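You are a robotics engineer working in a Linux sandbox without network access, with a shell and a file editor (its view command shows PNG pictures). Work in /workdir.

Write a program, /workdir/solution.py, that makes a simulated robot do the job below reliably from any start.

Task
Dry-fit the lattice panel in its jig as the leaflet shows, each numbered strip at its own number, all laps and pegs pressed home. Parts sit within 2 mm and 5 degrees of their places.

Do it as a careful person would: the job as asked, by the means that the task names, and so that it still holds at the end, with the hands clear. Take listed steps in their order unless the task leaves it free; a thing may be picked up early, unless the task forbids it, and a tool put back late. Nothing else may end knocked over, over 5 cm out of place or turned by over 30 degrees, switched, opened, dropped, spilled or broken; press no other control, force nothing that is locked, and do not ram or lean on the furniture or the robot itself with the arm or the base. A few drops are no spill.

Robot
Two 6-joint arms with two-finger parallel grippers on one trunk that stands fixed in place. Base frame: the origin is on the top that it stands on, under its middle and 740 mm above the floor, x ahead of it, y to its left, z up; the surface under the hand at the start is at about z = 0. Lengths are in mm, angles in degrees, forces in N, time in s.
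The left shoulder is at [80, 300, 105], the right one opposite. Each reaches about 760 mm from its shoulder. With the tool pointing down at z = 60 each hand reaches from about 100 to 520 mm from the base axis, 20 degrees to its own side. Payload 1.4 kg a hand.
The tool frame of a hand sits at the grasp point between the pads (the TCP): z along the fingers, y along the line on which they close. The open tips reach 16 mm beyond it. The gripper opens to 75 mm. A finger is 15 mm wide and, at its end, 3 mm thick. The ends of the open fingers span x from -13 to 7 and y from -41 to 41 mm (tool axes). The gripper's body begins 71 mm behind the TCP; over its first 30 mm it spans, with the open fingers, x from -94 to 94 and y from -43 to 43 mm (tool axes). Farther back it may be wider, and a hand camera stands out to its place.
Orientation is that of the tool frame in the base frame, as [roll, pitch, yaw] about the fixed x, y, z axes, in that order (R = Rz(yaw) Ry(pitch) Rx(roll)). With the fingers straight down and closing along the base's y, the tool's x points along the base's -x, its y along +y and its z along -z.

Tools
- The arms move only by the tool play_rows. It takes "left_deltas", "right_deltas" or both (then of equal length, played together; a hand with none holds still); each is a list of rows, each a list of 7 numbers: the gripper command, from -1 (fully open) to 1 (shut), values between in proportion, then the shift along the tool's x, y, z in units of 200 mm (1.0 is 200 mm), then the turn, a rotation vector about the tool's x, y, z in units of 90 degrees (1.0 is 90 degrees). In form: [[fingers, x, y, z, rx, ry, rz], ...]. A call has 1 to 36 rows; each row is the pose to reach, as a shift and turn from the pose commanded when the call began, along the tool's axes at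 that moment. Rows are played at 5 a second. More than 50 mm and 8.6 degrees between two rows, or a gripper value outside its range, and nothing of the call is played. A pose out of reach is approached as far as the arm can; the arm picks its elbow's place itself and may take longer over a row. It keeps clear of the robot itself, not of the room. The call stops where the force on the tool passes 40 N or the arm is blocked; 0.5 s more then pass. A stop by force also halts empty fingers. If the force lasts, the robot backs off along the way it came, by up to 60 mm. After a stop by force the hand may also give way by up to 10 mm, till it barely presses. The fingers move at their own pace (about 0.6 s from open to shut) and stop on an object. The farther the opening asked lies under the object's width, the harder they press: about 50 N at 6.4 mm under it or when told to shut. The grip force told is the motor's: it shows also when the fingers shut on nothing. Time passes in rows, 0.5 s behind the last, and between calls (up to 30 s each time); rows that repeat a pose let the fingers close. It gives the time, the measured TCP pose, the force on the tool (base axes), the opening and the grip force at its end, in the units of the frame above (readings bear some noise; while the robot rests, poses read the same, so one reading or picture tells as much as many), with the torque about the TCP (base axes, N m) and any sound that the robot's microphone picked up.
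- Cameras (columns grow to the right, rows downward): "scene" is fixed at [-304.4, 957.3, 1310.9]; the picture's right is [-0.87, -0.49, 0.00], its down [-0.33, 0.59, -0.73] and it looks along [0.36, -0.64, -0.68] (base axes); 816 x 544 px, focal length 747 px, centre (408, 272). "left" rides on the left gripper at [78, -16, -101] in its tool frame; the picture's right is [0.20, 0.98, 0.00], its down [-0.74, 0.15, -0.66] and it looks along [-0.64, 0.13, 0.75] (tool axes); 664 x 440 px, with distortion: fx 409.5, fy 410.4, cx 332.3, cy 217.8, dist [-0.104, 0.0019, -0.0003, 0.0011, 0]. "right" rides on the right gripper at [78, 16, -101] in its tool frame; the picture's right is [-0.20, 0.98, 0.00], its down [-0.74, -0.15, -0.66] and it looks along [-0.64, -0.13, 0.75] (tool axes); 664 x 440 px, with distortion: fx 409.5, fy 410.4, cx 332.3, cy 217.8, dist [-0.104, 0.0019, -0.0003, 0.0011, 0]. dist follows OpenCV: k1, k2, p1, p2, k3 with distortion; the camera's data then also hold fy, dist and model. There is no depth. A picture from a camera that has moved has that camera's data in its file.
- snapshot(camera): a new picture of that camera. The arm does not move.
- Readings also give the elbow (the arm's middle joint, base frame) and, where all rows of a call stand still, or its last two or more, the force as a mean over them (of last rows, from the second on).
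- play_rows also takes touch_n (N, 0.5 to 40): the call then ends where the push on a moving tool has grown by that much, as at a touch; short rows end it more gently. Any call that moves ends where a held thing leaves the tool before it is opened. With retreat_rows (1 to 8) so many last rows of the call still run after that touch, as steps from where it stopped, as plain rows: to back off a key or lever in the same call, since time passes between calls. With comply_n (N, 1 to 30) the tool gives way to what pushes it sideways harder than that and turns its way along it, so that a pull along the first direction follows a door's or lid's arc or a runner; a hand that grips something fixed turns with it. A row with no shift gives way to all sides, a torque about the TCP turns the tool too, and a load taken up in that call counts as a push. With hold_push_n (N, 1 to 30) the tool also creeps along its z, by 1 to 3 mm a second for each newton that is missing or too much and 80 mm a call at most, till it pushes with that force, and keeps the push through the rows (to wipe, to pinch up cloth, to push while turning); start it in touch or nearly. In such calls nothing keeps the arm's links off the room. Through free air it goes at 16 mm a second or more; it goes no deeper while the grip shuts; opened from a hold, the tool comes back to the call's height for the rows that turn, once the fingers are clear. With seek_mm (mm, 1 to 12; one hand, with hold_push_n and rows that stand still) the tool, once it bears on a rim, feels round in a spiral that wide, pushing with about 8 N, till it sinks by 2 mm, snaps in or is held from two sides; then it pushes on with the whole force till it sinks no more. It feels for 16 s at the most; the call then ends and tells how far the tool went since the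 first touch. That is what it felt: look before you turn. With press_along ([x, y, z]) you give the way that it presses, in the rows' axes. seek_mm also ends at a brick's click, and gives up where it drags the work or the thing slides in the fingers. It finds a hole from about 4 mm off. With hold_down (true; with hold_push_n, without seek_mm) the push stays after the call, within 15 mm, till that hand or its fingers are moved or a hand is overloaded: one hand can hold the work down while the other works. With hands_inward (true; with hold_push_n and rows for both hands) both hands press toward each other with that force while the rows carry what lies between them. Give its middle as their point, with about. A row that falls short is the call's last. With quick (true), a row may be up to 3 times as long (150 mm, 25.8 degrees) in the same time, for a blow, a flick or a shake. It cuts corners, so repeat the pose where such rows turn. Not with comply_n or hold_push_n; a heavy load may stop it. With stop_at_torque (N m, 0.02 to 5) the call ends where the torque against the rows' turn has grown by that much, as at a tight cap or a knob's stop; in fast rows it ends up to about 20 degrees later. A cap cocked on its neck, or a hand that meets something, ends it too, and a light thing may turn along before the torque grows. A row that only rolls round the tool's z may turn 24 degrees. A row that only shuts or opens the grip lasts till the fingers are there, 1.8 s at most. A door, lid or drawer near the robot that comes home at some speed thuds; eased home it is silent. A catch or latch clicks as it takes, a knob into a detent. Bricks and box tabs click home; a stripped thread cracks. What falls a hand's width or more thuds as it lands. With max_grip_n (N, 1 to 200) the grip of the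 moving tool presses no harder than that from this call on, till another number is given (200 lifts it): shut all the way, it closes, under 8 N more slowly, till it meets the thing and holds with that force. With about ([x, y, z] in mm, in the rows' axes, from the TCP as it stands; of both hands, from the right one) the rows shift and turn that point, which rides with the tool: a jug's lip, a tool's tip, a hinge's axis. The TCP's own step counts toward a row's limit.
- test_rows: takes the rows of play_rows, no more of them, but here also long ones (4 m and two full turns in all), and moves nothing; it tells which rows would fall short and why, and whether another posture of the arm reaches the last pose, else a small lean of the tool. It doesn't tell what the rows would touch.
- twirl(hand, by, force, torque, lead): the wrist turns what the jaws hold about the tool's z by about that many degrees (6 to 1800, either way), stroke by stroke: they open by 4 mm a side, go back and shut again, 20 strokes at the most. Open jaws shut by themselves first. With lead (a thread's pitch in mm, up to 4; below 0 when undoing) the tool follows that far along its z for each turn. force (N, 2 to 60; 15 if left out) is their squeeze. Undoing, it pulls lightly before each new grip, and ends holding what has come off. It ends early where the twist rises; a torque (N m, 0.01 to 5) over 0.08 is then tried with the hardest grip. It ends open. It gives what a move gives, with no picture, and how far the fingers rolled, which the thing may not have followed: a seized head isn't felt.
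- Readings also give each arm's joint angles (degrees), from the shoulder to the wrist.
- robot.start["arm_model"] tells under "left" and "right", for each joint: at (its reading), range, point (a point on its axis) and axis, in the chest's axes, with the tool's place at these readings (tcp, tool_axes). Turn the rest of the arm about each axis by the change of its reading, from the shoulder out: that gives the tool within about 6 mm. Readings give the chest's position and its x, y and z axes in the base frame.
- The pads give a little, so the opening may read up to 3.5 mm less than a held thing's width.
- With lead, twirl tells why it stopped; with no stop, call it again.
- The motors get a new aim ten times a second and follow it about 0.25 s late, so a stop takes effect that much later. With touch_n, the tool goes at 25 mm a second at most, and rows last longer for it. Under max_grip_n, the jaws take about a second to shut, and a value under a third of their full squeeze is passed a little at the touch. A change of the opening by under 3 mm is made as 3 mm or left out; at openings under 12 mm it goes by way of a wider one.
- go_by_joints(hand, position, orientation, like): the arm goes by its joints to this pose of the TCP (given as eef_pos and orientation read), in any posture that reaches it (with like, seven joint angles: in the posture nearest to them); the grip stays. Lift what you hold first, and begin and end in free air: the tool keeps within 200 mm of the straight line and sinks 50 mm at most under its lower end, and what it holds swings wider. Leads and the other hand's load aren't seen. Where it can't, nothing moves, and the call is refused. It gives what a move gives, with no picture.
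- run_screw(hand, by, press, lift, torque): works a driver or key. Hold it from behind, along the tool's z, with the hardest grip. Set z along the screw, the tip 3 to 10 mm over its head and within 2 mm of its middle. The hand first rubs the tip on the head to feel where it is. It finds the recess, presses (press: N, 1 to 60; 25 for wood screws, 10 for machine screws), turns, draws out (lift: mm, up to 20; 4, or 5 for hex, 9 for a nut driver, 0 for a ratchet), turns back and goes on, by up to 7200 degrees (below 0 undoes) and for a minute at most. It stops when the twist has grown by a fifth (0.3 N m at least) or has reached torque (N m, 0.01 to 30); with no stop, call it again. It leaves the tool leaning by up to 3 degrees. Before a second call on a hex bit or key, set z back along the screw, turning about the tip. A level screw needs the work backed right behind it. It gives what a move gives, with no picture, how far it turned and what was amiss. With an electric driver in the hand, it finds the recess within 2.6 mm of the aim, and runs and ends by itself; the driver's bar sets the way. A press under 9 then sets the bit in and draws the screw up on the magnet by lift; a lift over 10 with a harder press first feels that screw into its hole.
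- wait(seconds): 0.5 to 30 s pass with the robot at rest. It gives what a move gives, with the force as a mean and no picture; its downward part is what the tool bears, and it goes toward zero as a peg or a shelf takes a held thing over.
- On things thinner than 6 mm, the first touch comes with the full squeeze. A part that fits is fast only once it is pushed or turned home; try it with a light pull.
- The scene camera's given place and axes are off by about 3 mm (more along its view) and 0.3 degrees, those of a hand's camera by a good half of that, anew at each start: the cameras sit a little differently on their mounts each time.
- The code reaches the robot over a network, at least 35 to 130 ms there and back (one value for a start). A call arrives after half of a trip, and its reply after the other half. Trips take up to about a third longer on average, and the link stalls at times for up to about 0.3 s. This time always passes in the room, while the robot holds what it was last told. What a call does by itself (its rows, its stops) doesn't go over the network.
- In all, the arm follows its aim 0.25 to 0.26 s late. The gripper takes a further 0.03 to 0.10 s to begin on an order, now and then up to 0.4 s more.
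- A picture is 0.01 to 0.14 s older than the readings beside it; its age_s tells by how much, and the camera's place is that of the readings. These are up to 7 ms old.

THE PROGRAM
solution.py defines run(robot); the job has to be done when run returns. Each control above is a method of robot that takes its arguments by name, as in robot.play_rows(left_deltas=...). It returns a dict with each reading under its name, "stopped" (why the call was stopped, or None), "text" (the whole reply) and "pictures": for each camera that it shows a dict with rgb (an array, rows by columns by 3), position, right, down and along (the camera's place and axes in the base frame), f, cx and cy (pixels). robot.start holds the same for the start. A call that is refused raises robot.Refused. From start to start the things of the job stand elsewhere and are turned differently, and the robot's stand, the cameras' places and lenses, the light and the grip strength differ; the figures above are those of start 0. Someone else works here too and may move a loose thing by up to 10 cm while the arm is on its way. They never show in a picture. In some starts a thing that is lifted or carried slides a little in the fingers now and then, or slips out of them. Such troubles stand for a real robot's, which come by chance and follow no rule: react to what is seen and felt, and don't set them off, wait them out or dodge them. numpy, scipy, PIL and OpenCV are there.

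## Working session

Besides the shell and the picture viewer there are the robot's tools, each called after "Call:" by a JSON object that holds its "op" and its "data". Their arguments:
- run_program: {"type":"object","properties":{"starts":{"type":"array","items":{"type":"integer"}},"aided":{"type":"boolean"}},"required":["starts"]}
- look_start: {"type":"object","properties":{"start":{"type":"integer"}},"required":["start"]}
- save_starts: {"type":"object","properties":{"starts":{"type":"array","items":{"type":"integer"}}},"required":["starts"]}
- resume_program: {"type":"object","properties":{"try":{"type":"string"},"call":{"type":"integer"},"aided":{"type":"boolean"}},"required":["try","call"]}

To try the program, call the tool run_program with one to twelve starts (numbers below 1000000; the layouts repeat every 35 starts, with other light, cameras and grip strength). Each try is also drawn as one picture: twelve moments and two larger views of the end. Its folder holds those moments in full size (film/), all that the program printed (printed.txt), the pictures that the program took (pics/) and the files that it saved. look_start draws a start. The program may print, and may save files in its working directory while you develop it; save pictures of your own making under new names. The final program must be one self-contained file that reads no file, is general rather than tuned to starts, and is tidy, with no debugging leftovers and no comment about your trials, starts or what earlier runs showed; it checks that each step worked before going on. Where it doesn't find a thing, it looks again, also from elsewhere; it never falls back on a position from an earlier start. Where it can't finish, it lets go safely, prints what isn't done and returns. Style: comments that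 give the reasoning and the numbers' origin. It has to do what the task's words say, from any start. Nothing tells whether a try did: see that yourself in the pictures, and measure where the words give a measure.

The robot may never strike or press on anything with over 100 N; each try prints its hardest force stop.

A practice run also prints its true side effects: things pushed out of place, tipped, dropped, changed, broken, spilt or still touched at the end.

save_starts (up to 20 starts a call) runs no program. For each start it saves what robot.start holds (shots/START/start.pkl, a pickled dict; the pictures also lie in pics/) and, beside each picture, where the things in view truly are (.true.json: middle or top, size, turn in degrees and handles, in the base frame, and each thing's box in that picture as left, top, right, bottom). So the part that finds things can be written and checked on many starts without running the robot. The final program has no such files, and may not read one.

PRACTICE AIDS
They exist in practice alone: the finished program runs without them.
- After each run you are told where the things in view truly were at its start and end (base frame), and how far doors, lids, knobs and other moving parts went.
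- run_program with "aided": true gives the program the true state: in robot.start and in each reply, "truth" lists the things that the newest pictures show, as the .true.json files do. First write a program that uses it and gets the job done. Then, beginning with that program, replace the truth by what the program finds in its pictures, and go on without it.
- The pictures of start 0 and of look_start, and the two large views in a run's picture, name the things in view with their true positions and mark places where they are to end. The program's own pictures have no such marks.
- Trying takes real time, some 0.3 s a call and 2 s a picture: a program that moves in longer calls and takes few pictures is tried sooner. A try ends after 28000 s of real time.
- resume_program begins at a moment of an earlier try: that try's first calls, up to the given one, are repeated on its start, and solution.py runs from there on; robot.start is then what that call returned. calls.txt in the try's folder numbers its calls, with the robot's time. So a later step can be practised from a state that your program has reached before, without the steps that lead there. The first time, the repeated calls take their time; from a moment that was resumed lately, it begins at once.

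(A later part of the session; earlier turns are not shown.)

```bash
cd /workdir && cat src/a_geometry.py src/b_things.py src/c_vision.py
```

```text
"""Dry-fits the lattice panel: stiles, rails, pegs, numbered cross strips, long strips.

Lengths are in mm, angles in degrees, forces in N. The world frame is the jig's: its origin lies
on the bench under the jig's middle, y runs along the stiles toward number 1, and z is up.
"""
import itertools

import cv2
import numpy as np
from scipy.ndimage import maximum_filter1d
from scipy.spatial import ConvexHull
from scipy.spatial.transform import Rotation

# ------------------------------------------------------------------------------------------------
# Poses (4 x 4 matrices; all helpers also take stacks of them)
# ------------------------------------------------------------------------------------------------

X, Y, Z = range(3)
norm = np.linalg.norm


def pose(place=(0, 0, 0), axes=np.eye(3)):
    place = np.asarray(place, float)
    T = np.zeros(np.broadcast_shapes(place.shape[:-1], np.shape(axes)[:-2]) + (4, 4))
    T[..., :3, :3], T[..., :3, 3], T[..., 3, 3] = axes, place, 1
    return T


def shift(x=0, y=0, z=0):
    return pose(np.stack(np.broadcast_arrays(x, y, z), -1))


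def up(T, height):
    return shift(z=height) @ T


def turn(axis, degrees):
    c, s = np.cos(np.radians(degrees)), np.sin(np.radians(degrees))
    i, j = (axis + 1) % 3, (axis + 2) % 3
    T = np.zeros(np.shape(c) + (4, 4))
    T[..., i, i], T[..., i, j], T[..., j, i], T[..., j, j] = c, -s, s, c
    T[..., axis, axis] = T[..., 3, 3] = 1
    return T


def inv(T):
    axes = np.swapaxes(T[..., :3, :3], -1, -2)
    return pose(-(axes @ T[..., :3, 3:])[..., 0], axes)


def apply(T, points):
    """Maps points (N x 3) by a pose, or by each pose of a stack."""
    moved = np.asarray(points, float) @ np.swapaxes(T[..., :3, :3], -1, -2)
    return moved + (T[:3, 3] if T.ndim == 2 else T[..., None, :3, 3])


def twist(x):
    """The pose of a shift x[:3] and a rotation vector x[3:]."""
    x = np.asarray(x, float)
    axes = Rotation.from_rotvec(np.radians(x[..., 3:]).reshape(-1, 3)).as_matrix()
    return pose(x[..., :3], axes.reshape(x.shape[:-1] + (3, 3)))


def untwist(T):
    vector = Rotation.from_matrix(T[..., :3, :3].reshape(-1, 3, 3)).as_rotvec(degrees=True)
    return np.concatenate([T[..., :3, 3], vector.reshape(T.shape[:-2] + (3,))], -1)


def variances(*deviations):
    return np.diag(np.square(deviations, dtype=float))


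# ------------------------------------------------------------------------------------------------
# The kit and the room. All sizes were measured in pictures from the robot's cameras.
# ------------------------------------------------------------------------------------------------

BENCH, PINE, PLY, WOOD, DOWEL, INK, STEEL, HOLE, BLACK, PAPER = range(10)
COLOURS = np.array([(100, 104, 102), (178, 152, 88), (182, 165, 128), (135, 90, 68),
                    (160, 120, 82), (100, 84, 40), (125, 125, 112), (45, 30, 24), (50, 50, 48),
                    (170, 170, 160)], float)

PITCH = 36        # of the lattice
TALLY = 3.7       # from one tally bar to the next, on the jig and on the strips
FLOOR = 12        # the jig's floor
FENCE = 18        # top of its fences
FRAME = 28        # top of stiles and rails in the jig
POCKET = (83.5, 173.5)
BENCH_AREA = (-395, 425, -600, 600)


class Shape:
    """Convex pieces to draw, points on their edges to measure, and blocks to keep clear of."""

    def __init__(self):
        self.pieces, self.blocks = [], []
        self.corners = np.zeros((0, 3))
        self.edges = np.zeros((0, 7))  # point, direction, material if it outlines a flat mark

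    def hull(self, corners, material):
        corners = np.asarray(corners, float)
        planes = np.unique(ConvexHull(corners).equations.round(6), axis=0)
        self.pieces.append((corners, planes, material))
        self.corners = np.vstack([self.corners, corners])

    def line(self, a, b, step=3.1, mark=-1):
        a, b = np.array(a, float), np.array(b, float)
        count = max(1, round(norm(b - a) / step))
        rows = [np.r_[a + (b - a) * (k + .5) / count, (b - a) / norm(b - a), mark]
                for k in range(count)]
        self.edges = np.vstack([self.edges, rows])

    def loft(self, rings, material, step=3.1):
        """A convex piece through polygons of equally many corners."""
        self.hull(np.vstack(rings), material)
        for ring in rings:
            for a, b in zip(ring, np.roll(ring, 1, 0)):
                self.line(a, b, step)
        for lower, upper in zip(rings, rings[1:]):
            for a, b in zip(lower, upper):
                self.line(a, b, step)

    def box(self, xs, ys, zs, material, step=3.1):
        outline = [(xs[0], ys[0]), (xs[1], ys[0]), (xs[1], ys[1]), (xs[0], ys[1])]
        self.loft([[(x, y, z) for x, y in outline] for z in zs], material, step)

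    def disc(self, x, y, z, radius, material, facing=1):
        rim = circle(radius, z)[::facing] + (x, y, 0)
        for a, b in zip(rim, np.roll(rim, 1, 0)):
            self.line(b, a, mark=material)

    def edges_at(self, T):
        return np.c_[apply(T, self.edges[:, :3]), self.edges[:, 3:6] @ T[:3, :3].T,
                     self.edges[:, 6]]

    def moved(self, T):
        shape = Shape()
        for corners, _, material in self.pieces:
            shape.hull(apply(T, corners), material)
        shape.edges = self.edges_at(T)
        return shape


def circle(radius, z):
    angles = np.radians(np.arange(0, 360, 30))
    return np.c_[radius * 1.02 * np.cos(angles), radius * 1.02 * np.sin(angles), np.full(12, z)]


def lands(half, cuts, width):
    """The stretches of -half..half that are left between cuts of that width."""
    ends = [-half] + [cut + side * width / 2 for cut in cuts for side in (-1, 1)] + [half]
    return list(zip(ends[::2], ends[1::2]))


def block(xs, ys, zs):
    """An obstacle: pose of its middle, half sizes, and a radius that it is blown up by."""
    return pose(np.mean([xs, ys, zs], 1)), np.ptp([xs, ys, zs], axis=1) / 2, 0


def capsule(a, b, radius):
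    a, b = np.array(a, float), np.array(b, float)
    axes = np.linalg.svd((b - a)[None])[2].T
    return pose((a + b) / 2, axes), np.array([norm(b - a) / 2, 0, 0]), radius


NUMBER_Y = {n: (4 - n) * PITCH for n in range(1, 8)}
CROSS_SLOTS = [shift(25 + 41 * k, 290, 7) @ turn(Z, 90) for k in range(-3, 4)]
LONG_SLOTS = [shift(170 + 19 * k, 0, 7) @ turn(Z, 90) for k in (-1, 1)]
PEG_SLOTS = [shift(25 + 45 * k, 405, 5) for k in (-1.5, -.5, .5, 1.5)]
CORNERS = [shift(x, y, FLOOR) for y in (-157, 157) for x in (67, -67)]


def jig_shape():
    shape = Shape()
    base = (-111.5, 111.5), (-189.5, 189.5), (0, FLOOR)
    shape.box(*base, PLY, 6)
    shape.blocks.append(block(*base))
    for side in (-1, 1):
        for axis, outer, half in ((X, 109.5, 187.5), (Y, 187.5, POCKET[X])):
            inner = POCKET[axis]  # with a lead-in chamfer, 1.6 wide and 2.1 high
            profile = np.array([(inner, FLOOR), (outer, FLOOR), (outer, FENCE),
                                (inner + 1.6, FENCE), (inner, FENCE - 2.1)]) * (side, 1)
            shape.loft([np.insert(profile, 1 - axis, end, 1) for end in (-half, half)], PINE, 5)
            spans = [(side * inner, side * outer), (-half, half)][::1 - 2 * axis]
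            shape.blocks.append(block(*spans, (FLOOR, FENCE)))
        for y in (-165.2, 165.2):
            shape.disc(side * 97.5, y, FENCE, 3.6, STEEL)
        for number, middle in NUMBER_Y.items():
            for y in middle + TALLY * (np.arange(number) - (number - 1) / 2):
                shape.line((side * 87, y, FENCE), (side * 92, y, FENCE), 2.5, INK)
    return shape


def rack_shape(slots, half_x, half_y, half_slot):
    """A board of 12 mm with slots along y, 7.5 wide and 5 deep."""
    shape = Shape()
    x, y = np.mean(slots, 0)[:2, 3]
    xs = (x - half_x, x + half_x)
    shape.box(xs, (y - half_y, y + half_y), (0, 7), PINE, 6)
    shape.blocks.append(block(xs, (y - half_y, y + half_y), (0, 12)))
    for a, b in lands(half_x, [slot[0, 3] - x for slot in slots], 7.5):
        shape.box((x + a, x + b), (y - half_slot, y + half_slot), (7, 12), PINE, 6)
    for side in (-1, 1):
        shape.box(xs, (y + side * half_slot, y + side * half_y), (7, 12), PINE, 6)
    return shape


def peg_block_shape():
    shape = Shape()
    spans = (-65, 115), (389, 421), (0, 16)
    shape.box(*spans, PINE, 4)
    shape.blocks.append(block(*spans))
    return shape


def leaflet_shape():
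    """The leaflet leans back behind the long strips. It only hides things and is in the way."""
    shape = Shape()
    shape.hull([(x, y, z) for x, z in ((212, 0), (390, 260), (425, 260), (425, 0))
                for y in (-220, 220)], PAPER)
    face = shift(215) @ turn(Y, 36) @ shift(60, 0, 150)
    shape.blocks.append((face, np.array([60, 218, 155]), 0))
    return shape


def room_shape():
    shape = Shape()
    far = (-2000, 2000)
    shape.blocks = [block((428, 900), far, far),                # the wall behind the leaflet
                    block(far, (-1200, -608), far),             # the wall beside the loose parts
                    block((-220, 430), (625, 1500), (0, 50)),   # the kit on the next table
                    block((200, 430), (690, 1500), (0, 260))]   # and its leaflet
    return shape


def frame_shape(half, shoulder, notches, lap):
    """A stile or rail: 32 x 16, notches 7 deep on its +y side, a half lap at each end."""
    shape = Shape()
    shape.box((-shoulder, shoulder), (-16, 9), (0, 16), WOOD)
    for xs in lands(shoulder, notches, 7.2):
        shape.box(xs, (9, 16), (0, 16), WOOD)
    for side in (-1, 1):
        shape.box((side * shoulder, side * half), (-16, 16), lap, WOOD)
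        for z, facing in zip(lap, (-1, 1)):
            shape.disc(side * (half - 16), 0, z, 4.1, HOLE, facing)
    return shape


def strip_shape(half, notches, back, teeth):
    """A strip of 6 x 18 on edge: unbroken over the heights of back, notched over those of teeth."""
    shape = Shape()
    shape.box((-half, half), (-3, 3), back, WOOD)
    for xs in lands(half, notches, 6.8):
        shape.box(xs, (-3, 3), teeth, WOOD)
    return shape


def peg_shape():
    shape = Shape()
    shape.loft([circle(2.8, 0), circle(4, 1.5), circle(4, 33.5), circle(2.8, 35)], DOWEL)
    return shape


class Kind:
    """A kind of part. Its frame lies under its middle, with x along its length.

    holds: where along x the fingers find unbroken sides; depth: how far down they may reach
    before a rack or fence is in the way; alike: the turns that leave the part as it was; firm: the
    push that brings it home.
    """

    def __init__(self, name, count, shape, holds, depth, alike, firm=12):
        self.name, self.count, self.shape = name, count, shape
        self.holds, self.depth, self.alike, self.firm = holds, depth, alike, firm
        self.length, self.width, self.height = np.ptp(shape.corners, axis=0)
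        self.weight = 5.5e-6 * self.length * self.width * self.height  # hardwood, less the notches
        shape.blocks.append(block(*zip(shape.corners.min(0), shape.corners.max(0))))
        self.upright, self.origin = self, pose()
        self.flips = (0, 180) if len(alike) == 1 else (0,)  # the ways round that differ

    def apart(self, A, B):
        """How far the part's corners move, at the most, between two poses."""
        moves = apply(A @ self.alike, self.shape.corners) - apply(B, self.shape.corners)
        return norm(moves, axis=2).max(1).min()

    def toppled(self, tumble, hold, depth, alike=(0,)):
        """The same part as it may lie after a fall; origin is where its upright frame is then."""
        corners = apply(tumble, self.shape.corners)
        low, high = corners.min(0), corners.max(0)
        origin = shift(*-(low + high)[:2] / 2, -low[2]) @ tumble
        kind = Kind(self.name, self.count, self.shape.moved(origin), (-hold, hold), depth,
                    turn(Z, alike))
        kind.upright, kind.origin = self, origin
        return kind


SEVEN, TWO = sorted(NUMBER_Y.values()), (-PITCH / 2, PITCH / 2)
STILE = Kind('stile', 2, frame_shape(173, 140.6, SEVEN, (0, 8)),
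             (-90, -54, -18, 18, 54, 90), 8, turn(Z, [0]))
RAIL = Kind('rail', 2, frame_shape(83, 50.4, TWO, (8, 16)), (-36, 0, 36), 8, turn(Z, [0]))
PEG = Kind('peg', 4, peg_shape(), (0,), 14, turn(Z, np.arange(0, 360, 10)), firm=27)
CROSS = Kind('cross strip', 7, strip_shape(57.5, TWO, (0, 8.7), (8.7, 18)),
             (-34, -5, 0, 5, 34), 10.5, turn(Z, [0, 180]))
LONG = Kind('long strip', 2, strip_shape(147.5, SEVEN, (9.3, 18), (0, 9.3)),
            (-90, -54, -18, 18, 54, 90), 10.5, turn(Z, [0, 180]))
KINDS = (STILE, RAIL, PEG, CROSS, LONG)
# Toppled parts are taken off their middles, which leaves room for the other hand.
STANCES = [*KINDS, PEG.toppled(turn(Y, 90), 11, 7, (0, 180)),
           *(kind.toppled(turn(X, roll), hold, 10)
             for kind, hold in ((STILE, 54), (RAIL, 36)) for roll in (90, 180, 270)),
           *(kind.toppled(turn(X, roll), hold, depth, alike)
             for kind, hold in ((CROSS, 34), (LONG, 54))
             for roll, depth, alike in ((90, 5, (0,)), (180, 10.5, (0, 180))))]
SLOTS = {CROSS: CROSS_SLOTS, LONG: LONG_SLOTS, PEG: PEG_SLOTS}

FIXTURE = [(shape, pose()) for shape in (
    jig_shape(), rack_shape(CROSS_SLOTS, 140, 66, 59.5), rack_shape(LONG_SLOTS, 30, 162, 149.5),
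    peg_block_shape())]
LEAFLET, ROOM = (leaflet_shape(), pose()), (room_shape(), pose())


# ------------------------------------------------------------------------------------------------
# Pictures: casting rays at the model, and fitting its edges to those in a picture.
# A "thing" is a pair (shape, pose); "xy" is a ray's direction in the camera's axes, at z = 1.
# ------------------------------------------------------------------------------------------------

LUMA = np.array([.299, .587, .114])
# Brightness and two colour differences; those are weighted up as wood differs mainly in hue.
YCC = np.array([LUMA, 3 * ((1, 0, 0) - LUMA), 2 * ((0, 0, 1) - LUMA)])
TONES = COLOURS @ YCC.T
RANDOM = np.random.default_rng(0)


class View:
    """One picture. told: the camera's pose as reported; camera: its best known world pose."""

    def __init__(self, picture):
        self.rgb = picture['rgb'].astype('f4')
        self.ycc = cv2.transform(self.rgb, YCC)
        self.f = picture['f']
        self.size = np.array(self.rgb.shape[1::-1])
        self.matrix = np.array([[self.f, 0, picture['cx']],
                                [0, picture.get('fy', self.f), picture['cy']], [0, 0, 1]])
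        self.dist = np.array(picture.get('dist', np.zeros(5)), float)
        axes = np.array([picture['right'], picture['down'], picture['along']]).T
        self.told = self.camera = pose(picture['position'], Rotation.from_matrix(axes).as_matrix())
        self.hand = []  # the gripper and what it holds, where they show in the picture
        soft = np.log(cv2.GaussianBlur(self.rgb, (0, 0), .7) + 4)
        self.hue = soft[..., :2] - soft[..., 1:]  # log of red / green and of green / blue
        self.grey = np.zeros(2)                   # the hue that the grey bench has here

    def pixel(self, xy):
        x, y = xy[..., 0], xy[..., 1]
        k1, k2, p1, p2 = self.dist[:4]
        r2 = np.minimum(x * x + y * y, 2.5)  # the polynomial folds back far outside the picture
        radial = 1 + k1 * r2 + k2 * r2 * r2
        bent = np.stack([x * radial + 2 * p1 * x * y + p2 * (r2 + 2 * x * x),
                         y * radial + 2 * p2 * x * y + p1 * (r2 + 2 * y * y)], -1)
        return bent * self.matrix.diagonal()[:2] + self.matrix[:2, 2]

    def inside(self, xy, border=3):
        pixel = self.pixel(xy)
        return ((pixel >= border) & (pixel <= self.size - 1 - border)).all(-1)

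    def project(self, points):
        local = apply(inv(self.camera), points)
        return local[..., :2] / np.maximum(local[..., 2:], 1), local[..., 2]

    def grid(self, step):
        """The rays of every step-th pixel, as rows by columns."""
        pixels = np.stack(np.meshgrid(*(np.arange(0., n, step) for n in self.size)), -1)
        rays = cv2.undistortPoints(pixels.reshape(-1, 1, 2), self.matrix, self.dist)
        return rays.reshape(pixels.shape)

    def sample(self, image, xy):
        """The image's values along rays that are given as rows by columns."""
        return cv2.remap(image, self.pixel(xy).astype('f4'), None, cv2.INTER_CUBIC,
                         borderMode=cv2.BORDER_REPLICATE)

    def redness(self):
        """About 0.28 on the parts, 0.16 on the pegs, and under 0.09 on jig, racks and bench."""
        return ((self.hue - self.grey) @ (1, -.35)).astype('f4')

    def yellowness(self):
        """About 0.35 on pine, 0.15 on plywood, and 0 on the bench."""
        return ((self.hue - self.grey) @ (-.35, 1)).astype('f4')

    def on_plane(self, xy, z):
        rays = np.c_[xy, np.ones(len(xy))] @ self.camera[:3, :3].T
        return self.camera[:3, 3] + rays * (z - self.camera[2, 3]) / np.minimum(rays[:, 2:], -1e-3)


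def cast(camera, things, xy, shrink=0.):
    """For each ray: depth, material, how far the face points up, and which thing it meets."""
    rays = np.c_[xy, np.ones(len(xy))]
    depth = -(camera[2, 3] + shrink) / np.minimum(rays @ camera[2, :3], -1e-3)
    material, up, which = np.full(len(xy), BENCH), np.ones(len(xy)), np.full(len(xy), -1)
    world = inv(camera)

    def near(corners, x, y):
        if corners[:, 2].max() < 5:
            return np.zeros(0, int)
        spots = corners[:, :2] / np.maximum(corners[:, 2:], 1)
        low, high = spots.min(0), spots.max(0)
        return np.flatnonzero((x >= low[0]) & (x <= high[0]) & (y >= low[1]) & (y <= high[1]))

    for number, (shape, T) in enumerate(things):
        M = world @ T
        subset = near(apply(M, shape.corners), rays[:, 0], rays[:, 1])
        if not len(subset):
            continue
        eye, x, y, local = inv(M)[:3, 3], rays[subset, 0], rays[subset, 1], rays[subset] @ M[:3, :3]
        for corners, planes, stuff in shape.pieces:
            j = near(apply(M, corners), x, y)
            if not len(j):
                continue
            slope = planes[:, :3] @ local[j].T
            slope[np.abs(slope) < 1e-9] = 1e-9
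            t = -(planes[:, :3] @ eye + planes[:, 3] + shrink)[:, None] / slope
            entries = np.where(slope < 0, t, -1e9)
            entry, leave = entries.max(0), np.where(slope > 0, t, 1e9).min(0)
            hit = (entry < leave) & (entry > 0) & (entry < depth[subset[j]])
            i = subset[j[hit]]
            depth[i], material[i], which[i] = entry[hit], stuff, number
            up[i] = planes[entries[:, hit].argmax(0), :3] @ T[2, :3]
    return depth, material, up, which


def heights_of(things, points):
    """How high the things reach over some points."""
    far = 1e6
    xy = points.reshape(-1, 3)[:, :2] * (1, -1) / far
    return far - cast(shift(z=far) @ turn(X, 180), things, xy)[0]


class Edges:
    """The points on a group's edges that should show, with the colour step across each."""

    def __init__(self, view, group, others, limit=900):
        camera, things = view.camera, group + others
        rows = np.vstack([shape.edges_at(T) for shape, T in group])
        xy, depth = view.project(rows[:, :3])
        along = rows[:, 3:6] @ camera[:3, :3]
        along = along[:, :2] - xy * along[:, 2:]
        keep = np.flatnonzero((depth > 30) & view.inside(xy, 4) & (norm(along, axis=1) > .25))
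        keep = keep[cast(camera, things, xy[keep], .15)[0] > depth[keep]]
        rows, xy, depth, along = rows[keep], xy[keep], depth[keep], along[keep]
        along /= norm(along, axis=1, keepdims=True)
        across = along[:, ::-1] * (-1, 1)

        # Paint the model at four spots across the edge. Light comes from above, so upright faces
        # are about half as bright. Only a clear step with nothing else close to it is of use.
        spots = xy[:, None] + np.array([-2.6, -.7, .7, 2.6])[:, None] / view.f * across[:, None]
        behind, material, up, _ = (a.reshape(-1, 4)
                                   for a in cast(camera, things, spots.reshape(-1, 2)))
        tone = TONES[material] * (.48 + .52 * up.clip(0, 1))[..., None]
        mark = rows[:, 6].astype(int)
        tone[mark >= 0, :2] = TONES[mark[mark >= 0], None]
        steps = np.diff(tone, axis=1) / ((tone[:, 1:, :1] + tone[:, :-1, :1]) / 2 + 10)
        size = norm(steps, axis=2)
        keep = np.flatnonzero((size[:, 1] > .3) & (size[:, ::2].max(1, initial=0) < .2)
                              & (behind.min(1, initial=1e9) > depth - 12))
        if len(keep) > limit:
            keep = keep[np.linspace(0, len(keep) - 1, limit).astype(int)]
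        self.view, self.count = view, len(keep)
        self.points, self.xy, self.depth = rows[keep, :3], xy[keep], depth[keep]
        self.along, self.across = along[keep], across[keep]
        self.step, self.thin = steps[keep, 1], mark[keep] == INK

    def jacobian(self, frame):
        """Pixels that each point moves across its edge for a twist of the group about frame."""
        gradient = np.c_[self.across, -(self.across * self.xy).sum(1)]
        gradient = gradient * (self.view.f / self.depth[:, None]) @ self.view.camera[:3, :3].T
        gradient = gradient @ frame[:3, :3]
        return np.c_[gradient, np.radians(np.cross(apply(inv(frame), self.points), gradient))]

    def search(self, reach):
        """For each point, the four best fitting steps within reach: score and offset (pixels)."""
        view = self.view
        offsets = np.arange(-reach - 3, reach + 4)
        rays = self.xy[:, None] + offsets[:, None] * self.across[:, None] / view.f
        line = sum(view.sample(view.ycc, rays + t * self.along[:, None] / view.f)
                   for t in (-1, 0, 1)) / 3
        change = line[:, 4:] - line[:, :-4]  # the cameras blur colour more than brightness
        change[..., 0] = line[:, 3:-1, 0] - line[:, 1:-3, 0]
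        change[self.thin] = ((line[:, 4:] + line[:, :-4]) / 2 - line[:, 2:-2])[self.thin]
        level = np.maximum(line[:, 3:-1, 0] + line[:, 1:-3, 0], 0) / 2 + 10
        wanted = self.step.copy()
        wanted[self.thin, 1:] = 0
        wanted /= norm(wanted, axis=1, keepdims=True) + 1e-9
        response = np.einsum('nkc,nc->nk', change, wanted)
        agreement = (response / (norm(change, axis=2) + .1)).clip(0, 1) ** 3
        strength = (response / level - .04) / (.3 * norm(self.step, axis=1, keepdims=True))
        a, b, c = response[:, :-2], response[:, 1:-1], response[:, 2:]
        score = ((b >= a) & (b > c) & view.inside(rays[:, 3:-3], 2)) * \
            (strength.clip(0, 1) * agreement)[:, 1:-1]
        offset = offsets[3:-3] + ((c - a) / (2 * np.maximum(2 * b - a - c, 1e-4))).clip(-.5, .5)
        best = np.argsort(-score, axis=1)[:, :4]
        return np.take_along_axis(score, best, 1), np.take_along_axis(offset, best, 1)


class Fit:
    """The twist x about frame that lays a rigid group of things on the picture.

    prior: the covariance that x has beforehand. information: what the picture tells about x.
    share: how many of the count edge points were found, from 0 to about 0.85.
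    """

    def __init__(self, view, group, others, frame, prior):
        self.x, self.information, self.share, self.count = np.zeros(6), np.zeros((6, 6)), 0., 0
        self.move = pose()
        for first in (True, False, False):
            edges = Edges(view, [(shape, self.move @ T) for shape, T in group], others)
            if edges.count < 8:
                self.share = self.count = 0
                return
            self.improve(edges, edges.jacobian(frame @ twist(self.x)), prior, first)
            self.move = frame @ twist(self.x) @ inv(frame)

    def improve(self, edges, J, prior, first):
        spread = np.percentile(np.sqrt(np.einsum('ni,ij,nj->n', J, prior, J)), 80)
        reach = int(np.clip(2.5 * spread, 4, 70)) if first else 4
        score, offset = edges.search(reach)
        guesses, widths = np.zeros((1, 6)), (1.5, 1, .7, .7)
        if reach > 4:
            # Notches and tallies repeat, so the nearest edge may be the wrong one: draw many
            # twists from the prior, and follow up those that bring most points near an edge.
            guesses = RANDOM.multivariate_normal(np.zeros(6), prior, 80 * reach)
            guesses[0] = 0
            bins = np.arange(-reach - 8, reach + 9)
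            nearness = (score[..., None] * np.exp(-(offset[..., None] - bins) ** 2 / 18)).max(1)
            index = (np.rint(guesses @ J.T).astype(int) - bins[0]).clip(0, len(bins) - 1)
            guesses = guesses[np.argsort(-nearness[np.arange(len(J)), index].sum(1))[:24]]
            widths = (4, 3, 3, 2, 2, 1.5, 1.5, 1, 1, .7)
        # Neighbouring points err alike: all together count as 40 at most, of 0.5 pixels each.
        noise, firmness = .25 * max(1, edges.count / 40), np.linalg.inv(prior)
        for width in widths:
            misses = offset - (guesses @ J.T)[..., None]
            weights = score * np.exp(-misses ** 2 / (2 * width ** 2))
            best = weights.argmax(2)[..., None]
            weights, misses = (np.take_along_axis(a, best, 2)[..., 0] for a in (weights, misses))
            information = (J.T * weights[:, None]) @ J / noise
            pull = (weights * misses) @ J / noise - (self.x + guesses) @ firmness
            guesses = guesses + np.linalg.solve(information + firmness, pull[..., None])[..., 0]
        unlikely = np.einsum('hi,ij,hj->h', self.x + guesses, firmness, self.x + guesses)
        best = np.argmax(weights.sum(1) - 2 * noise * unlikely)
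        self.x = untwist(twist(self.x) @ twist(guesses[best]))
        self.information, self.edges, self.weights = information[best], edges, weights[best]
        self.share, self.count = weights[best].mean(), edges.count
```

```bash
cd /workdir && cat src/d_arm.py
```

```text
# ------------------------------------------------------------------------------------------------
# An arm's build: the joint axes of robot.start['arm_model'], the gripper as pictures show it
# ------------------------------------------------------------------------------------------------

SIDES = {'left': 1, 'right': -1}
UPPER_ARM, FOREARM, WRIST = 264, (-60, 245), 74
DOWN = turn(Y, 180)                     # tool axes with the fingers pointing down
TOOL = shift(-44, 0, -166.3) @ DOWN     # the TCP lies 44 mm beside the roll axis
TIP = 16                                # from the TCP to the fingertips
# Where the hand cameras are told to sit, in the tool's axes.
MOUNTS = {'left': twist([78.4, -15.8, -101.5, -34.354, -27.971, 74.70]),
          'right': twist([78.4, 15.9, -101.5, -29.514, -36.2475, 96.824])}
# The joints' ranges; the elbow is straight at 14 degrees, and is kept well bent.
LOWEST, HIGHEST = np.array([-148, -88, 26, -88, -88, -118]), np.array([148, 118, 175, 88, 88, 118])


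def links(q):
    """The frames behind the six joints, seen from the arm's root; the last one is the tool's."""
    q = np.moveaxis(q, -1, 0)
    return list(itertools.accumulate(
        [turn(Z, q[0]), shift(20) @ turn(Y, q[1]), shift(z=UPPER_ARM) @ turn(Y, q[2]),
         shift(FOREARM[0], 0, FOREARM[1]) @ turn(Y, q[3] - 180), shift(z=-WRIST) @ turn(X, q[4]),
         turn(Z, q[5]) @ TOOL], np.matmul))


def joints(tool):
    """The joint angles for a tool pose seen from the root, elbow up; NaN where out of reach."""
    flange = tool @ inv(TOOL)
    x, y, z = np.moveaxis(flange[..., :3, 3], -1, 0)
    swing = np.arctan2(y, x)
    M = turn(Z, -np.degrees(swing)) @ flange
    pitch = np.arctan2(M[..., 0, 2], M[..., 2, 2])
    out, up = np.hypot(x, y) - 20 + WRIST * np.sin(pitch), z + WRIST * np.cos(pitch)
    forearm = np.hypot(*FOREARM)
    cosine = (out ** 2 + up ** 2 - UPPER_ARM ** 2 - forearm ** 2) / (2 * UPPER_ARM * forearm)
    bend = np.arccos(np.where(np.abs(cosine) <= 1, cosine, np.nan))
    shoulder = np.arctan2(out, up) - np.arctan2(forearm * np.sin(bend),
                                                UPPER_ARM + forearm * cosine)
    elbow = bend + np.arctan2(-FOREARM[0], FOREARM[1])
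    return np.degrees(np.stack([swing, shoulder, elbow, pitch + np.pi - shoulder - elbow,
                                np.arcsin(-M[..., 1, 2].clip(-1, 1)),
                                np.arctan2(M[..., 1, 0], M[..., 1, 1])], -1))


def leeway(q):
    """Degrees to the nearest joint limit."""
    return np.nan_to_num(np.minimum(q - LOWEST, HIGHEST - q).min(-1), nan=-99)


def torques(frames, point, force):
    """What a force at a point does to each joint (N m), all seen from the arm's root."""
    axes = np.stack([T[..., :3, axis] for T, axis in zip(frames, (Z, Y, Y, Y, X))]
                    + [-frames[5][..., :3, Z]], -2)
    pivots = np.stack([T[..., :3, 3] for T in frames[:5] + frames[4:5]], -2)
    return (np.cross(point[..., None, :] - pivots, force) * axes).sum(-1) / 1000


def own_weight(q):
    """The joint torques of the arm's own weight. Rough masses do, as only their trend is used."""
    frames = links(q)
    _, shoulder, elbow, wrist, yaw, tool = (T[..., :3, 3] for T in frames)
    masses = ((1, (shoulder + elbow) / 2, 1.4), (2, (elbow + wrist) / 2, 1), (3, yaw, .4),
              (5, .36 * tool + .64 * yaw, .9))
    return sum(torques(frames, point, (0, 0, -9.81 * kg)) * (np.arange(6) <= last)
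               for last, point, kg in masses)


# A finger by its cross-sections: tool z, x of its back edge, thickness. Its front is at x = 5.5.
FINGER = np.array([(16, -6, 2.7), (-10, -22, 8.5), (-35, -48, 19), (-62, -94, 30)])


def gripper_shape(opening):
    """What the gripper hides in its own camera's picture, with 2 mm to spare."""
    shape = Shape()
    for side in (-1, 1):
        rings = [[(x, side * (opening / 2 + y), z + 2) for x in (back - 2, 7.5)
                  for y in (-2, thickness + 2)] for z, back, thickness in FINGER]
        for lower, upper in zip(rings, rings[1:]):
            shape.hull(lower + upper, BLACK)
        shape.hull([(x, side * y, z) for x in (-94, 7.5) for z in (-52, -80)
                    for y in (opening / 2 - 2, opening / 2 + 29)], BLACK)
    shape.hull([(x, y - opening / 2, z) for x in (-3, 7) for y in (-28, 38) for z in (-61, -75)],
               BLACK)
    shape.hull([(x, y, z) for x in (0, 5) for y in (-70, 70) for z in (-68, -90)], BLACK)
    return shape


def finger_balls(opening):
    """Balls (x, y, z, radius) that fill the fingers, in the tool's axes."""
    balls = []
    for z in (14.6, 11, 6.5, 1, -6, -14, -24, -37, -54):
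        back, thickness = (np.interp(-z, -FINGER[:, 0], FINGER[:, k]) for k in (1, 2))
        radius = thickness / 2
        balls += [(x, sign * (opening / 2 + radius), z, radius) for sign in (-1, 1)
                  for x in np.linspace(back + radius, 5.5 - radius, 4)]
    return np.array(balls)


def hand_balls(side, opening):
    """The same for the whole hand with its camera; the bulky bits get some room."""
    balls = [(x, y, -77, 19) for x in (-80, -44, -8) for y in (-32, 0, 32)]
    balls += [(-44, 0, z, 38) for z in (-110, -145)]
    balls += [(x, -SIDES[side] * 16, -115, radius) for x, radius in ((20, 16), (50, 23), (87, 25))]
    return np.vstack([finger_balls(opening), balls])


def own_room(q, balls, radii=(36, 40, 35)):
    """The gap from balls that ride on the tool to the arm's own foot, shoulder and upper arm."""
    frames, gaps = links(q), []
    for link, zs, radius in zip((0, 1, 1), ((-105, 0), (0, 0), (0, UPPER_ARM)), radii):
        local = apply(inv(frames[link]) @ frames[5], balls[:, :3])
        local[..., 2] -= local[..., 2].clip(*zs)
        gaps.append((norm(local, axis=-1) - balls[:, 3]).min(-1) - radius)
    return np.min(gaps, 0)


# Balls that fill the arm, for each link of links() in its own axes, with 5 mm to spare.
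LINK_BALLS = {1: [(0, 0, z, 45) for z in (70, 135, 200)] + [(0, 0, 264, 62)],
              2: [(-55, 0, 35, 55), (-60, 0, 105, 43), (-60, 0, 175, 40), (-60, 0, 245, 45)],
              3: [(0, 0, -WRIST, 42), (85, 0, -WRIST, 46)]}
# What else the robot keeps its hands off, in the base frame, as test_rows shows it: the mast, and a
# box around each arm's foot and plate.
KEEP_OUT = [capsule((0, 0, 0), (0, 0, 24), 48), capsule((0, 0, 24), (0, 0, 86), 30),
            *(block((34, 86), (y - 101, y + 101), (0, 52)) for y in (-300, 300))]
# Folded up and back, the arm is clear of the bench, of the walls and of the other arm's work.
PARKED = np.array([20, -45, 100, 84, 0, 0])


class Calibration:
    """Where the tool truly is for given readings, learnt from pictures of the jig.

    The unknowns, six of each, with what is usual for these arms: the pose of the root, the
    joints' zero errors, their bending under load (degrees per N m), their play (degrees to either
    side), and the pose of the camera on its mount.
    """

    USUAL = np.array([0] * 12 + [0, .04, 0, .75, .8, 0] + [.13, .04, .03, .05, .06, .03] + [0] * 6)
    SPREAD = np.array([8, 8, 5, .7, .7, .7, 1.5, 1, 1, 2.5, 3, 3, 0, .04, .06, .3, .3, 0,
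                       .06, .03, .03, .03, .03, .03, 1.2, 1.2, 1.2, .17, .17, .17])
    SCATTER = np.array([.3, .3, .3, .06, .06, .06])  # what this model leaves unexplained

    def __init__(self, root, mount):
        self.nominal_root, self.nominal_mount = root, mount
        self.z = np.zeros(len(self.USUAL))  # the unknowns, in units of their spread
        self.covariance = np.eye(len(self.z))
        self.sightings = []

    def unknowns(self, z=None):
        return np.split(self.USUAL + self.SPREAD * (self.z if z is None else z), 5, -1)

    @property
    def root(self):
        return self.nominal_root @ twist(self.unknowns()[0])

    @property
    def mount(self):
        return self.nominal_mount @ twist(self.unknowns()[4])

    def true_joints(self, q, heading=0, z=None):
        _, zero, bending, play, _ = self.unknowns(z)
        return q + zero + bending * own_weight(q) - play * heading

    def readings(self, true, heading=0):
        q = 2 * true - self.true_joints(true, heading)
        return q + true - self.true_joints(q, heading)

    def tool(self, q, heading=0):
        return self.root @ links(self.true_joints(q, heading))[-1]

    def camera(self, q, heading, z):
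        root, *_, mount = self.unknowns(z)
        return (self.nominal_root @ twist(root) @ links(self.true_joints(q, heading, z))[-1]
                @ self.nominal_mount @ twist(mount))

    def slopes(self, q, heading):
        """The camera's poses for stacked readings, and their twists for each unknown."""
        step = 1e-3
        trials = self.z + np.vstack([0 * self.z, step * np.eye(len(self.z))])
        cameras = self.camera(q[:, None], heading[:, None], trials)
        twists = untwist(inv(cameras[:, :1]) @ cameras[:, 1:])
        return cameras[:, 0], twists.swapaxes(1, 2) / step

    def expect(self, q, heading):
        """The camera's pose, and the covariance of a twist about it."""
        (camera,), (J,) = self.slopes(q[None], heading[None])
        return camera, J @ self.covariance @ J.T + variances(*2 * self.SCATTER)

    def learn(self, q, heading, camera, information):
        """Adds a measured camera pose. Those taken near the newest one count most."""
        self.sightings.append((q, heading, camera, np.linalg.inv(information + 1e-6 * np.eye(6))))
        qs, headings, cameras, covariances = (np.array(a) for a in zip(*self.sightings))
        distance = np.tanh(norm(qs - q, axis=1) / 30)
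        firmness = np.linalg.inv(covariances + variances(*self.SCATTER)
                                 * (1 + 8 * distance[:, None, None]))
        for count in range(4):
            expected, J = self.slopes(qs, headings)
            misses = untwist(inv(expected) @ cameras)
            surprise = np.einsum('ni,nij,nj->n', misses, firmness, misses) if count else 0 * distance
            weighted = J.swapaxes(1, 2) @ firmness / (1 + surprise / 16)[:, None, None]
            self.covariance = np.linalg.inv((weighted @ J).sum(0) + np.eye(len(self.z)))
            self.z = self.z + self.covariance @ ((weighted @ misses[..., None]).sum(0)[:, 0]
                                                 - self.z)


class Trouble(Exception):
    """A step didn't go as planned; the caller looks again and makes a new plan."""


class Arm:
    """Moves one arm along paths of joint readings. Poses given to it are true world poses."""

    FRICTION = np.array([.18, .55, .35, .22, .22, .25])  # degrees by which the joints trail
    STIFFNESS = np.radians([80, 80, 80, 10, 10, 10])  # N m per degree of that trailing

    def __init__(self, robot, side):
        self.robot, self.side = robot, side
        self.root = shift(60, 300 * SIDES[side], 105)  # in the base frame
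        self.calibration = self.load = None
        self.heading = np.zeros(6)  # which way each joint last moved, -1 to 1
        self.opening = 75
        self.read(robot.start)
        self.plan = self.aim = self.q  # where the joints should be, and what they are told
        self.adrift = True             # the pose that the robot counts rows from isn't known

    def read(self, reply):
        axes = Rotation.from_euler('xyz', reply[self.side + '_orientation'], degrees=True)
        self.q = joints(inv(self.root) @ pose(reply[self.side + '_eef_pos'], axes.as_matrix()))
        self.gap, self.posture = reply[self.side + '_opening'], reply[self.side + '_joint angles']
        self.force = np.array(reply[self.side + '_contact_force'])

    @property
    def tool(self):
        return self.calibration.tool(self.q, self.heading)

    @property
    def planned(self):
        return self.calibration.tool(self.plan, self.heading)

    def solve(self, tools, heading=0):
        true = joints(inv(self.calibration.root) @ tools)
        return self.calibration.readings(true, heading)

    def allowance(self, q, opening):
        """How much nearer to itself the robot lets the hand come, give or take 6 mm."""
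        balls = np.vstack([hand_balls(self.side, opening)[-14:],
                           finger_balls(opening) + (0, 0, 0, 8)])  # it is wary of the fingers
        middles = apply(self.root @ links(q)[-1], balls[:, :3])
        gaps = Space(None, KEEP_OUT).distance(middles.reshape(-1, 3)).reshape(middles.shape[:-1])
        return np.minimum(own_room(q, balls), (gaps - balls[:, 3]).min(-1))

    def rows(self, aims):
        """The arguments of play_rows for some joint aims."""
        steps = untwist(inv(links(self.aim)[-1]) @ links(aims)[-1])
        grip = np.full(len(aims), 1 - self.opening / 37.5)
        return {self.side + '_deltas': np.c_[grip, steps[:, :3] / 200, steps[:, 3:] / 90].tolist()}

    def permits(self, aims):
        """Whether the robot would follow some aims. It is asked only where that is in doubt."""
        return (self.allowance(aims, self.gap).min() > 20 and leeway(aims).min() > 1
                or 'fall short' not in self.robot.test_rows(**self.rows(aims))['text'])

    def anchor(self):
        """Rows count from the commanded pose; go_by_joints is the way to set that outright."""
        tool = self.root @ links(self.plan)[-1]
        angles = Rotation.from_matrix(tool[:3, :3]).as_euler('xyz', degrees=True)
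        try:
            self.read(self.robot.go_by_joints(hand=self.side, position=tool[:3, 3].tolist(),
                                              orientation=angles.tolist(), like=self.posture))
        except self.robot.Refused:
            return
        self.aim, self.adrift = self.plan, False

    def play(self, aims):
        """Sends joint aims as rows, five a second, with more in between where steps are long."""
        tools = links(np.array([self.aim, *aims]))[-1]
        steps = untwist(inv(tools[:-1]) @ tools[1:])
        counts = np.maximum(norm(steps[:, :3], axis=1) / 46, norm(steps[:, 3:], axis=1) / 8) + 1
        aims = np.vstack([np.linspace(a, b, int(count) + 1)[1:]
                          for a, b, count in zip([self.aim, *aims], aims, counts)])
        for start in range(0, len(aims), 36):
            batch, before = aims[start:start + 36], self.q
            try:
                reply = self.robot.play_rows(**self.rows(batch))
            except self.robot.Refused as refusal:
                self.plan = self.aim
                raise Trouble(f'the {self.side} arm refused a move: {refusal}')
            self.read(reply)
            # A joint turns back only once its aim has crossed the band of friction.
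            follower = before
            for aim in batch:
                moved = follower.clip(aim - self.FRICTION, aim + self.FRICTION) - follower
                follower, self.heading = follower + moved, (self.heading + moved / .15).clip(-1, 1)
            self.aim = batch[-1]
            if reply['stopped'] or 'out of reach' in reply['text']:
                self.plan = self.aim = self.q
                self.adrift = True
                raise Trouble(f'the {self.side} arm was stopped: {reply["stopped"] or "at its reach"}')
            if self.load and not self.holds(self.load[0].kind):
                self.plan = self.aim
                raise Trouble(f'the {self.load[0].kind.name} has slipped out of the fingers')

    def follow(self, path):
        """Plays a path with each aim a little ahead of its joint, to make up for the friction."""
        lead = (self.aim - self.plan - self.bearing(self.plan)).clip(-self.FRICTION, self.FRICTION)
        aims = []
        for step in np.diff([self.plan, *path], axis=0):
            lead = (lead + step / .08 * self.FRICTION).clip(-self.FRICTION, self.FRICTION)
            aims.append(lead)
        self.plan = path[-1]
        self.play(path + np.array(aims) + self.bearing(path))

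    def bearing(self, q):
        """How far the aims have to lie beyond the joints to carry the load."""
        if not self.load:
            return 0
        part, seat = self.load
        frames = links(q)
        return torques(frames, (frames[-1] @ seat)[..., :3, 3], (0, 0, part.kind.weight)) \
            / self.STIFFNESS

    def sweep(self, waypoints):
        """Goes through waypoints by the joints, easing in and out so that no corner is cut."""
        path = []
        for a, b in zip([self.plan, *waypoints], waypoints):
            tools = links(np.linspace(a, b, 11))[-1]
            steps = untwist(inv(tools[:-1]) @ tools[1:])
            # Rows may be 50 mm and 8.6 degrees apart; the easing is 1.5 times as fast mid-way.
            rows = 15 * max(norm(steps[:, :3], axis=1).max() / 42,
                            norm(steps[:, 3:], axis=1).max() / 7.2)
            t = np.linspace(0, 1, int(rows) + 3)[1:, None]
            path += list(a + (b - a) * t * t * (3 - 2 * t))
        self.follow(np.array(path + path[-1:]))

    def line(self, target, step=8):
        """The readings along a straight line of the tool, so many mm apart at the most."""
        start = self.planned
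        way = untwist(inv(start) @ target)
        count = int(max(norm(way[:3]) / step, norm(way[3:]) / step * 3)) + 1
        path = self.solve(start @ twist(way * np.arange(1, count + 1)[:, None] / count),
                          self.heading)
        if leeway(path).min() < 0:
            raise Trouble(f'the {self.side} arm does not reach that far')
        return path

    def move(self, *targets, step=8):
        start, path = self.plan, []
        try:
            for target in targets:
                path += list(self.line(target, step))
                self.plan = path[-1]
        finally:
            self.plan = start
        self.follow(np.array(path + path[-1:]))

    def descend(self, tool, heights):
        """Comes down over a pose in stages, each making up for half of what the last one missed.

        That leaves about 0.6 mm of error. Returns the pose to aim at in place of tool.
        """
        trim = np.zeros(6)
        for height in heights:
            self.move(up(tool, height) @ twist(trim), step=3)
            trim = (trim - untwist(inv(up(tool, height)) @ self.tool) / 2).clip(-3, 3)
        return tool @ twist(trim)

    def exert(self, T, loads, target=None):
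        """Pushes at T, by rows of forces and a torque about its z.

        The tool meanwhile stays as planned, or goes on to a target nearby.
        """
        frames = links(self.calibration.true_joints(self.plan))
        T = inv(self.calibration.root) @ T
        units = [torques(frames, T[:3, 3], T[:3, axis]) for axis in (X, Y, Z)]
        units.append(torques(frames, T[:3, 3] + 1000 * T[:3, X], T[:3, Y]) - units[Y])
        end = self.plan if target is None else self.line(target)[-1]
        path, self.plan = np.linspace(self.plan, end, len(loads)), end
        # The aims lie centimetres beside the tool. Where they would come too close to the robot,
        # first the sideways push is cut back, and then the rest.
        shares = (np.linspace(2, 0, 13)[:, None, None] - (1, 1, 0, 0)).clip(0, 1)
        trials = path + self.bearing(end) + shares * loads @ np.array(units) / self.STIFFNESS
        room = np.minimum(self.allowance(trials, self.gap), 4 * leeway(trials))
        for margin in (-6, -2, 2, 6, 12, np.inf):
            allowed = room > margin
            allowed[-1] = True
            aims = trials[allowed.argmax(0), np.arange(len(loads))]
            if self.permits(aims):
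                break
        self.play(aims)

    def relax(self):
        """Takes all push off the joints."""
        self.plan = self.q
        if self.adrift:
            self.anchor()
        self.play([self.q] * 2)

    def grip(self, opening):
        """Moves the fingers. Aims that lead would let the arm creep on as they shake it."""
        self.opening, self.plan = opening, self.q
        self.play([self.q] * 3)

    def holds(self, kind):
        return -3.6 < self.gap - kind.width < 2  # the pads give by up to 3.5 mm

    def offset(self, T):
        """Where the held part is, as a twist from T."""
        return untwist(inv(T) @ self.tool @ self.load[1])
```

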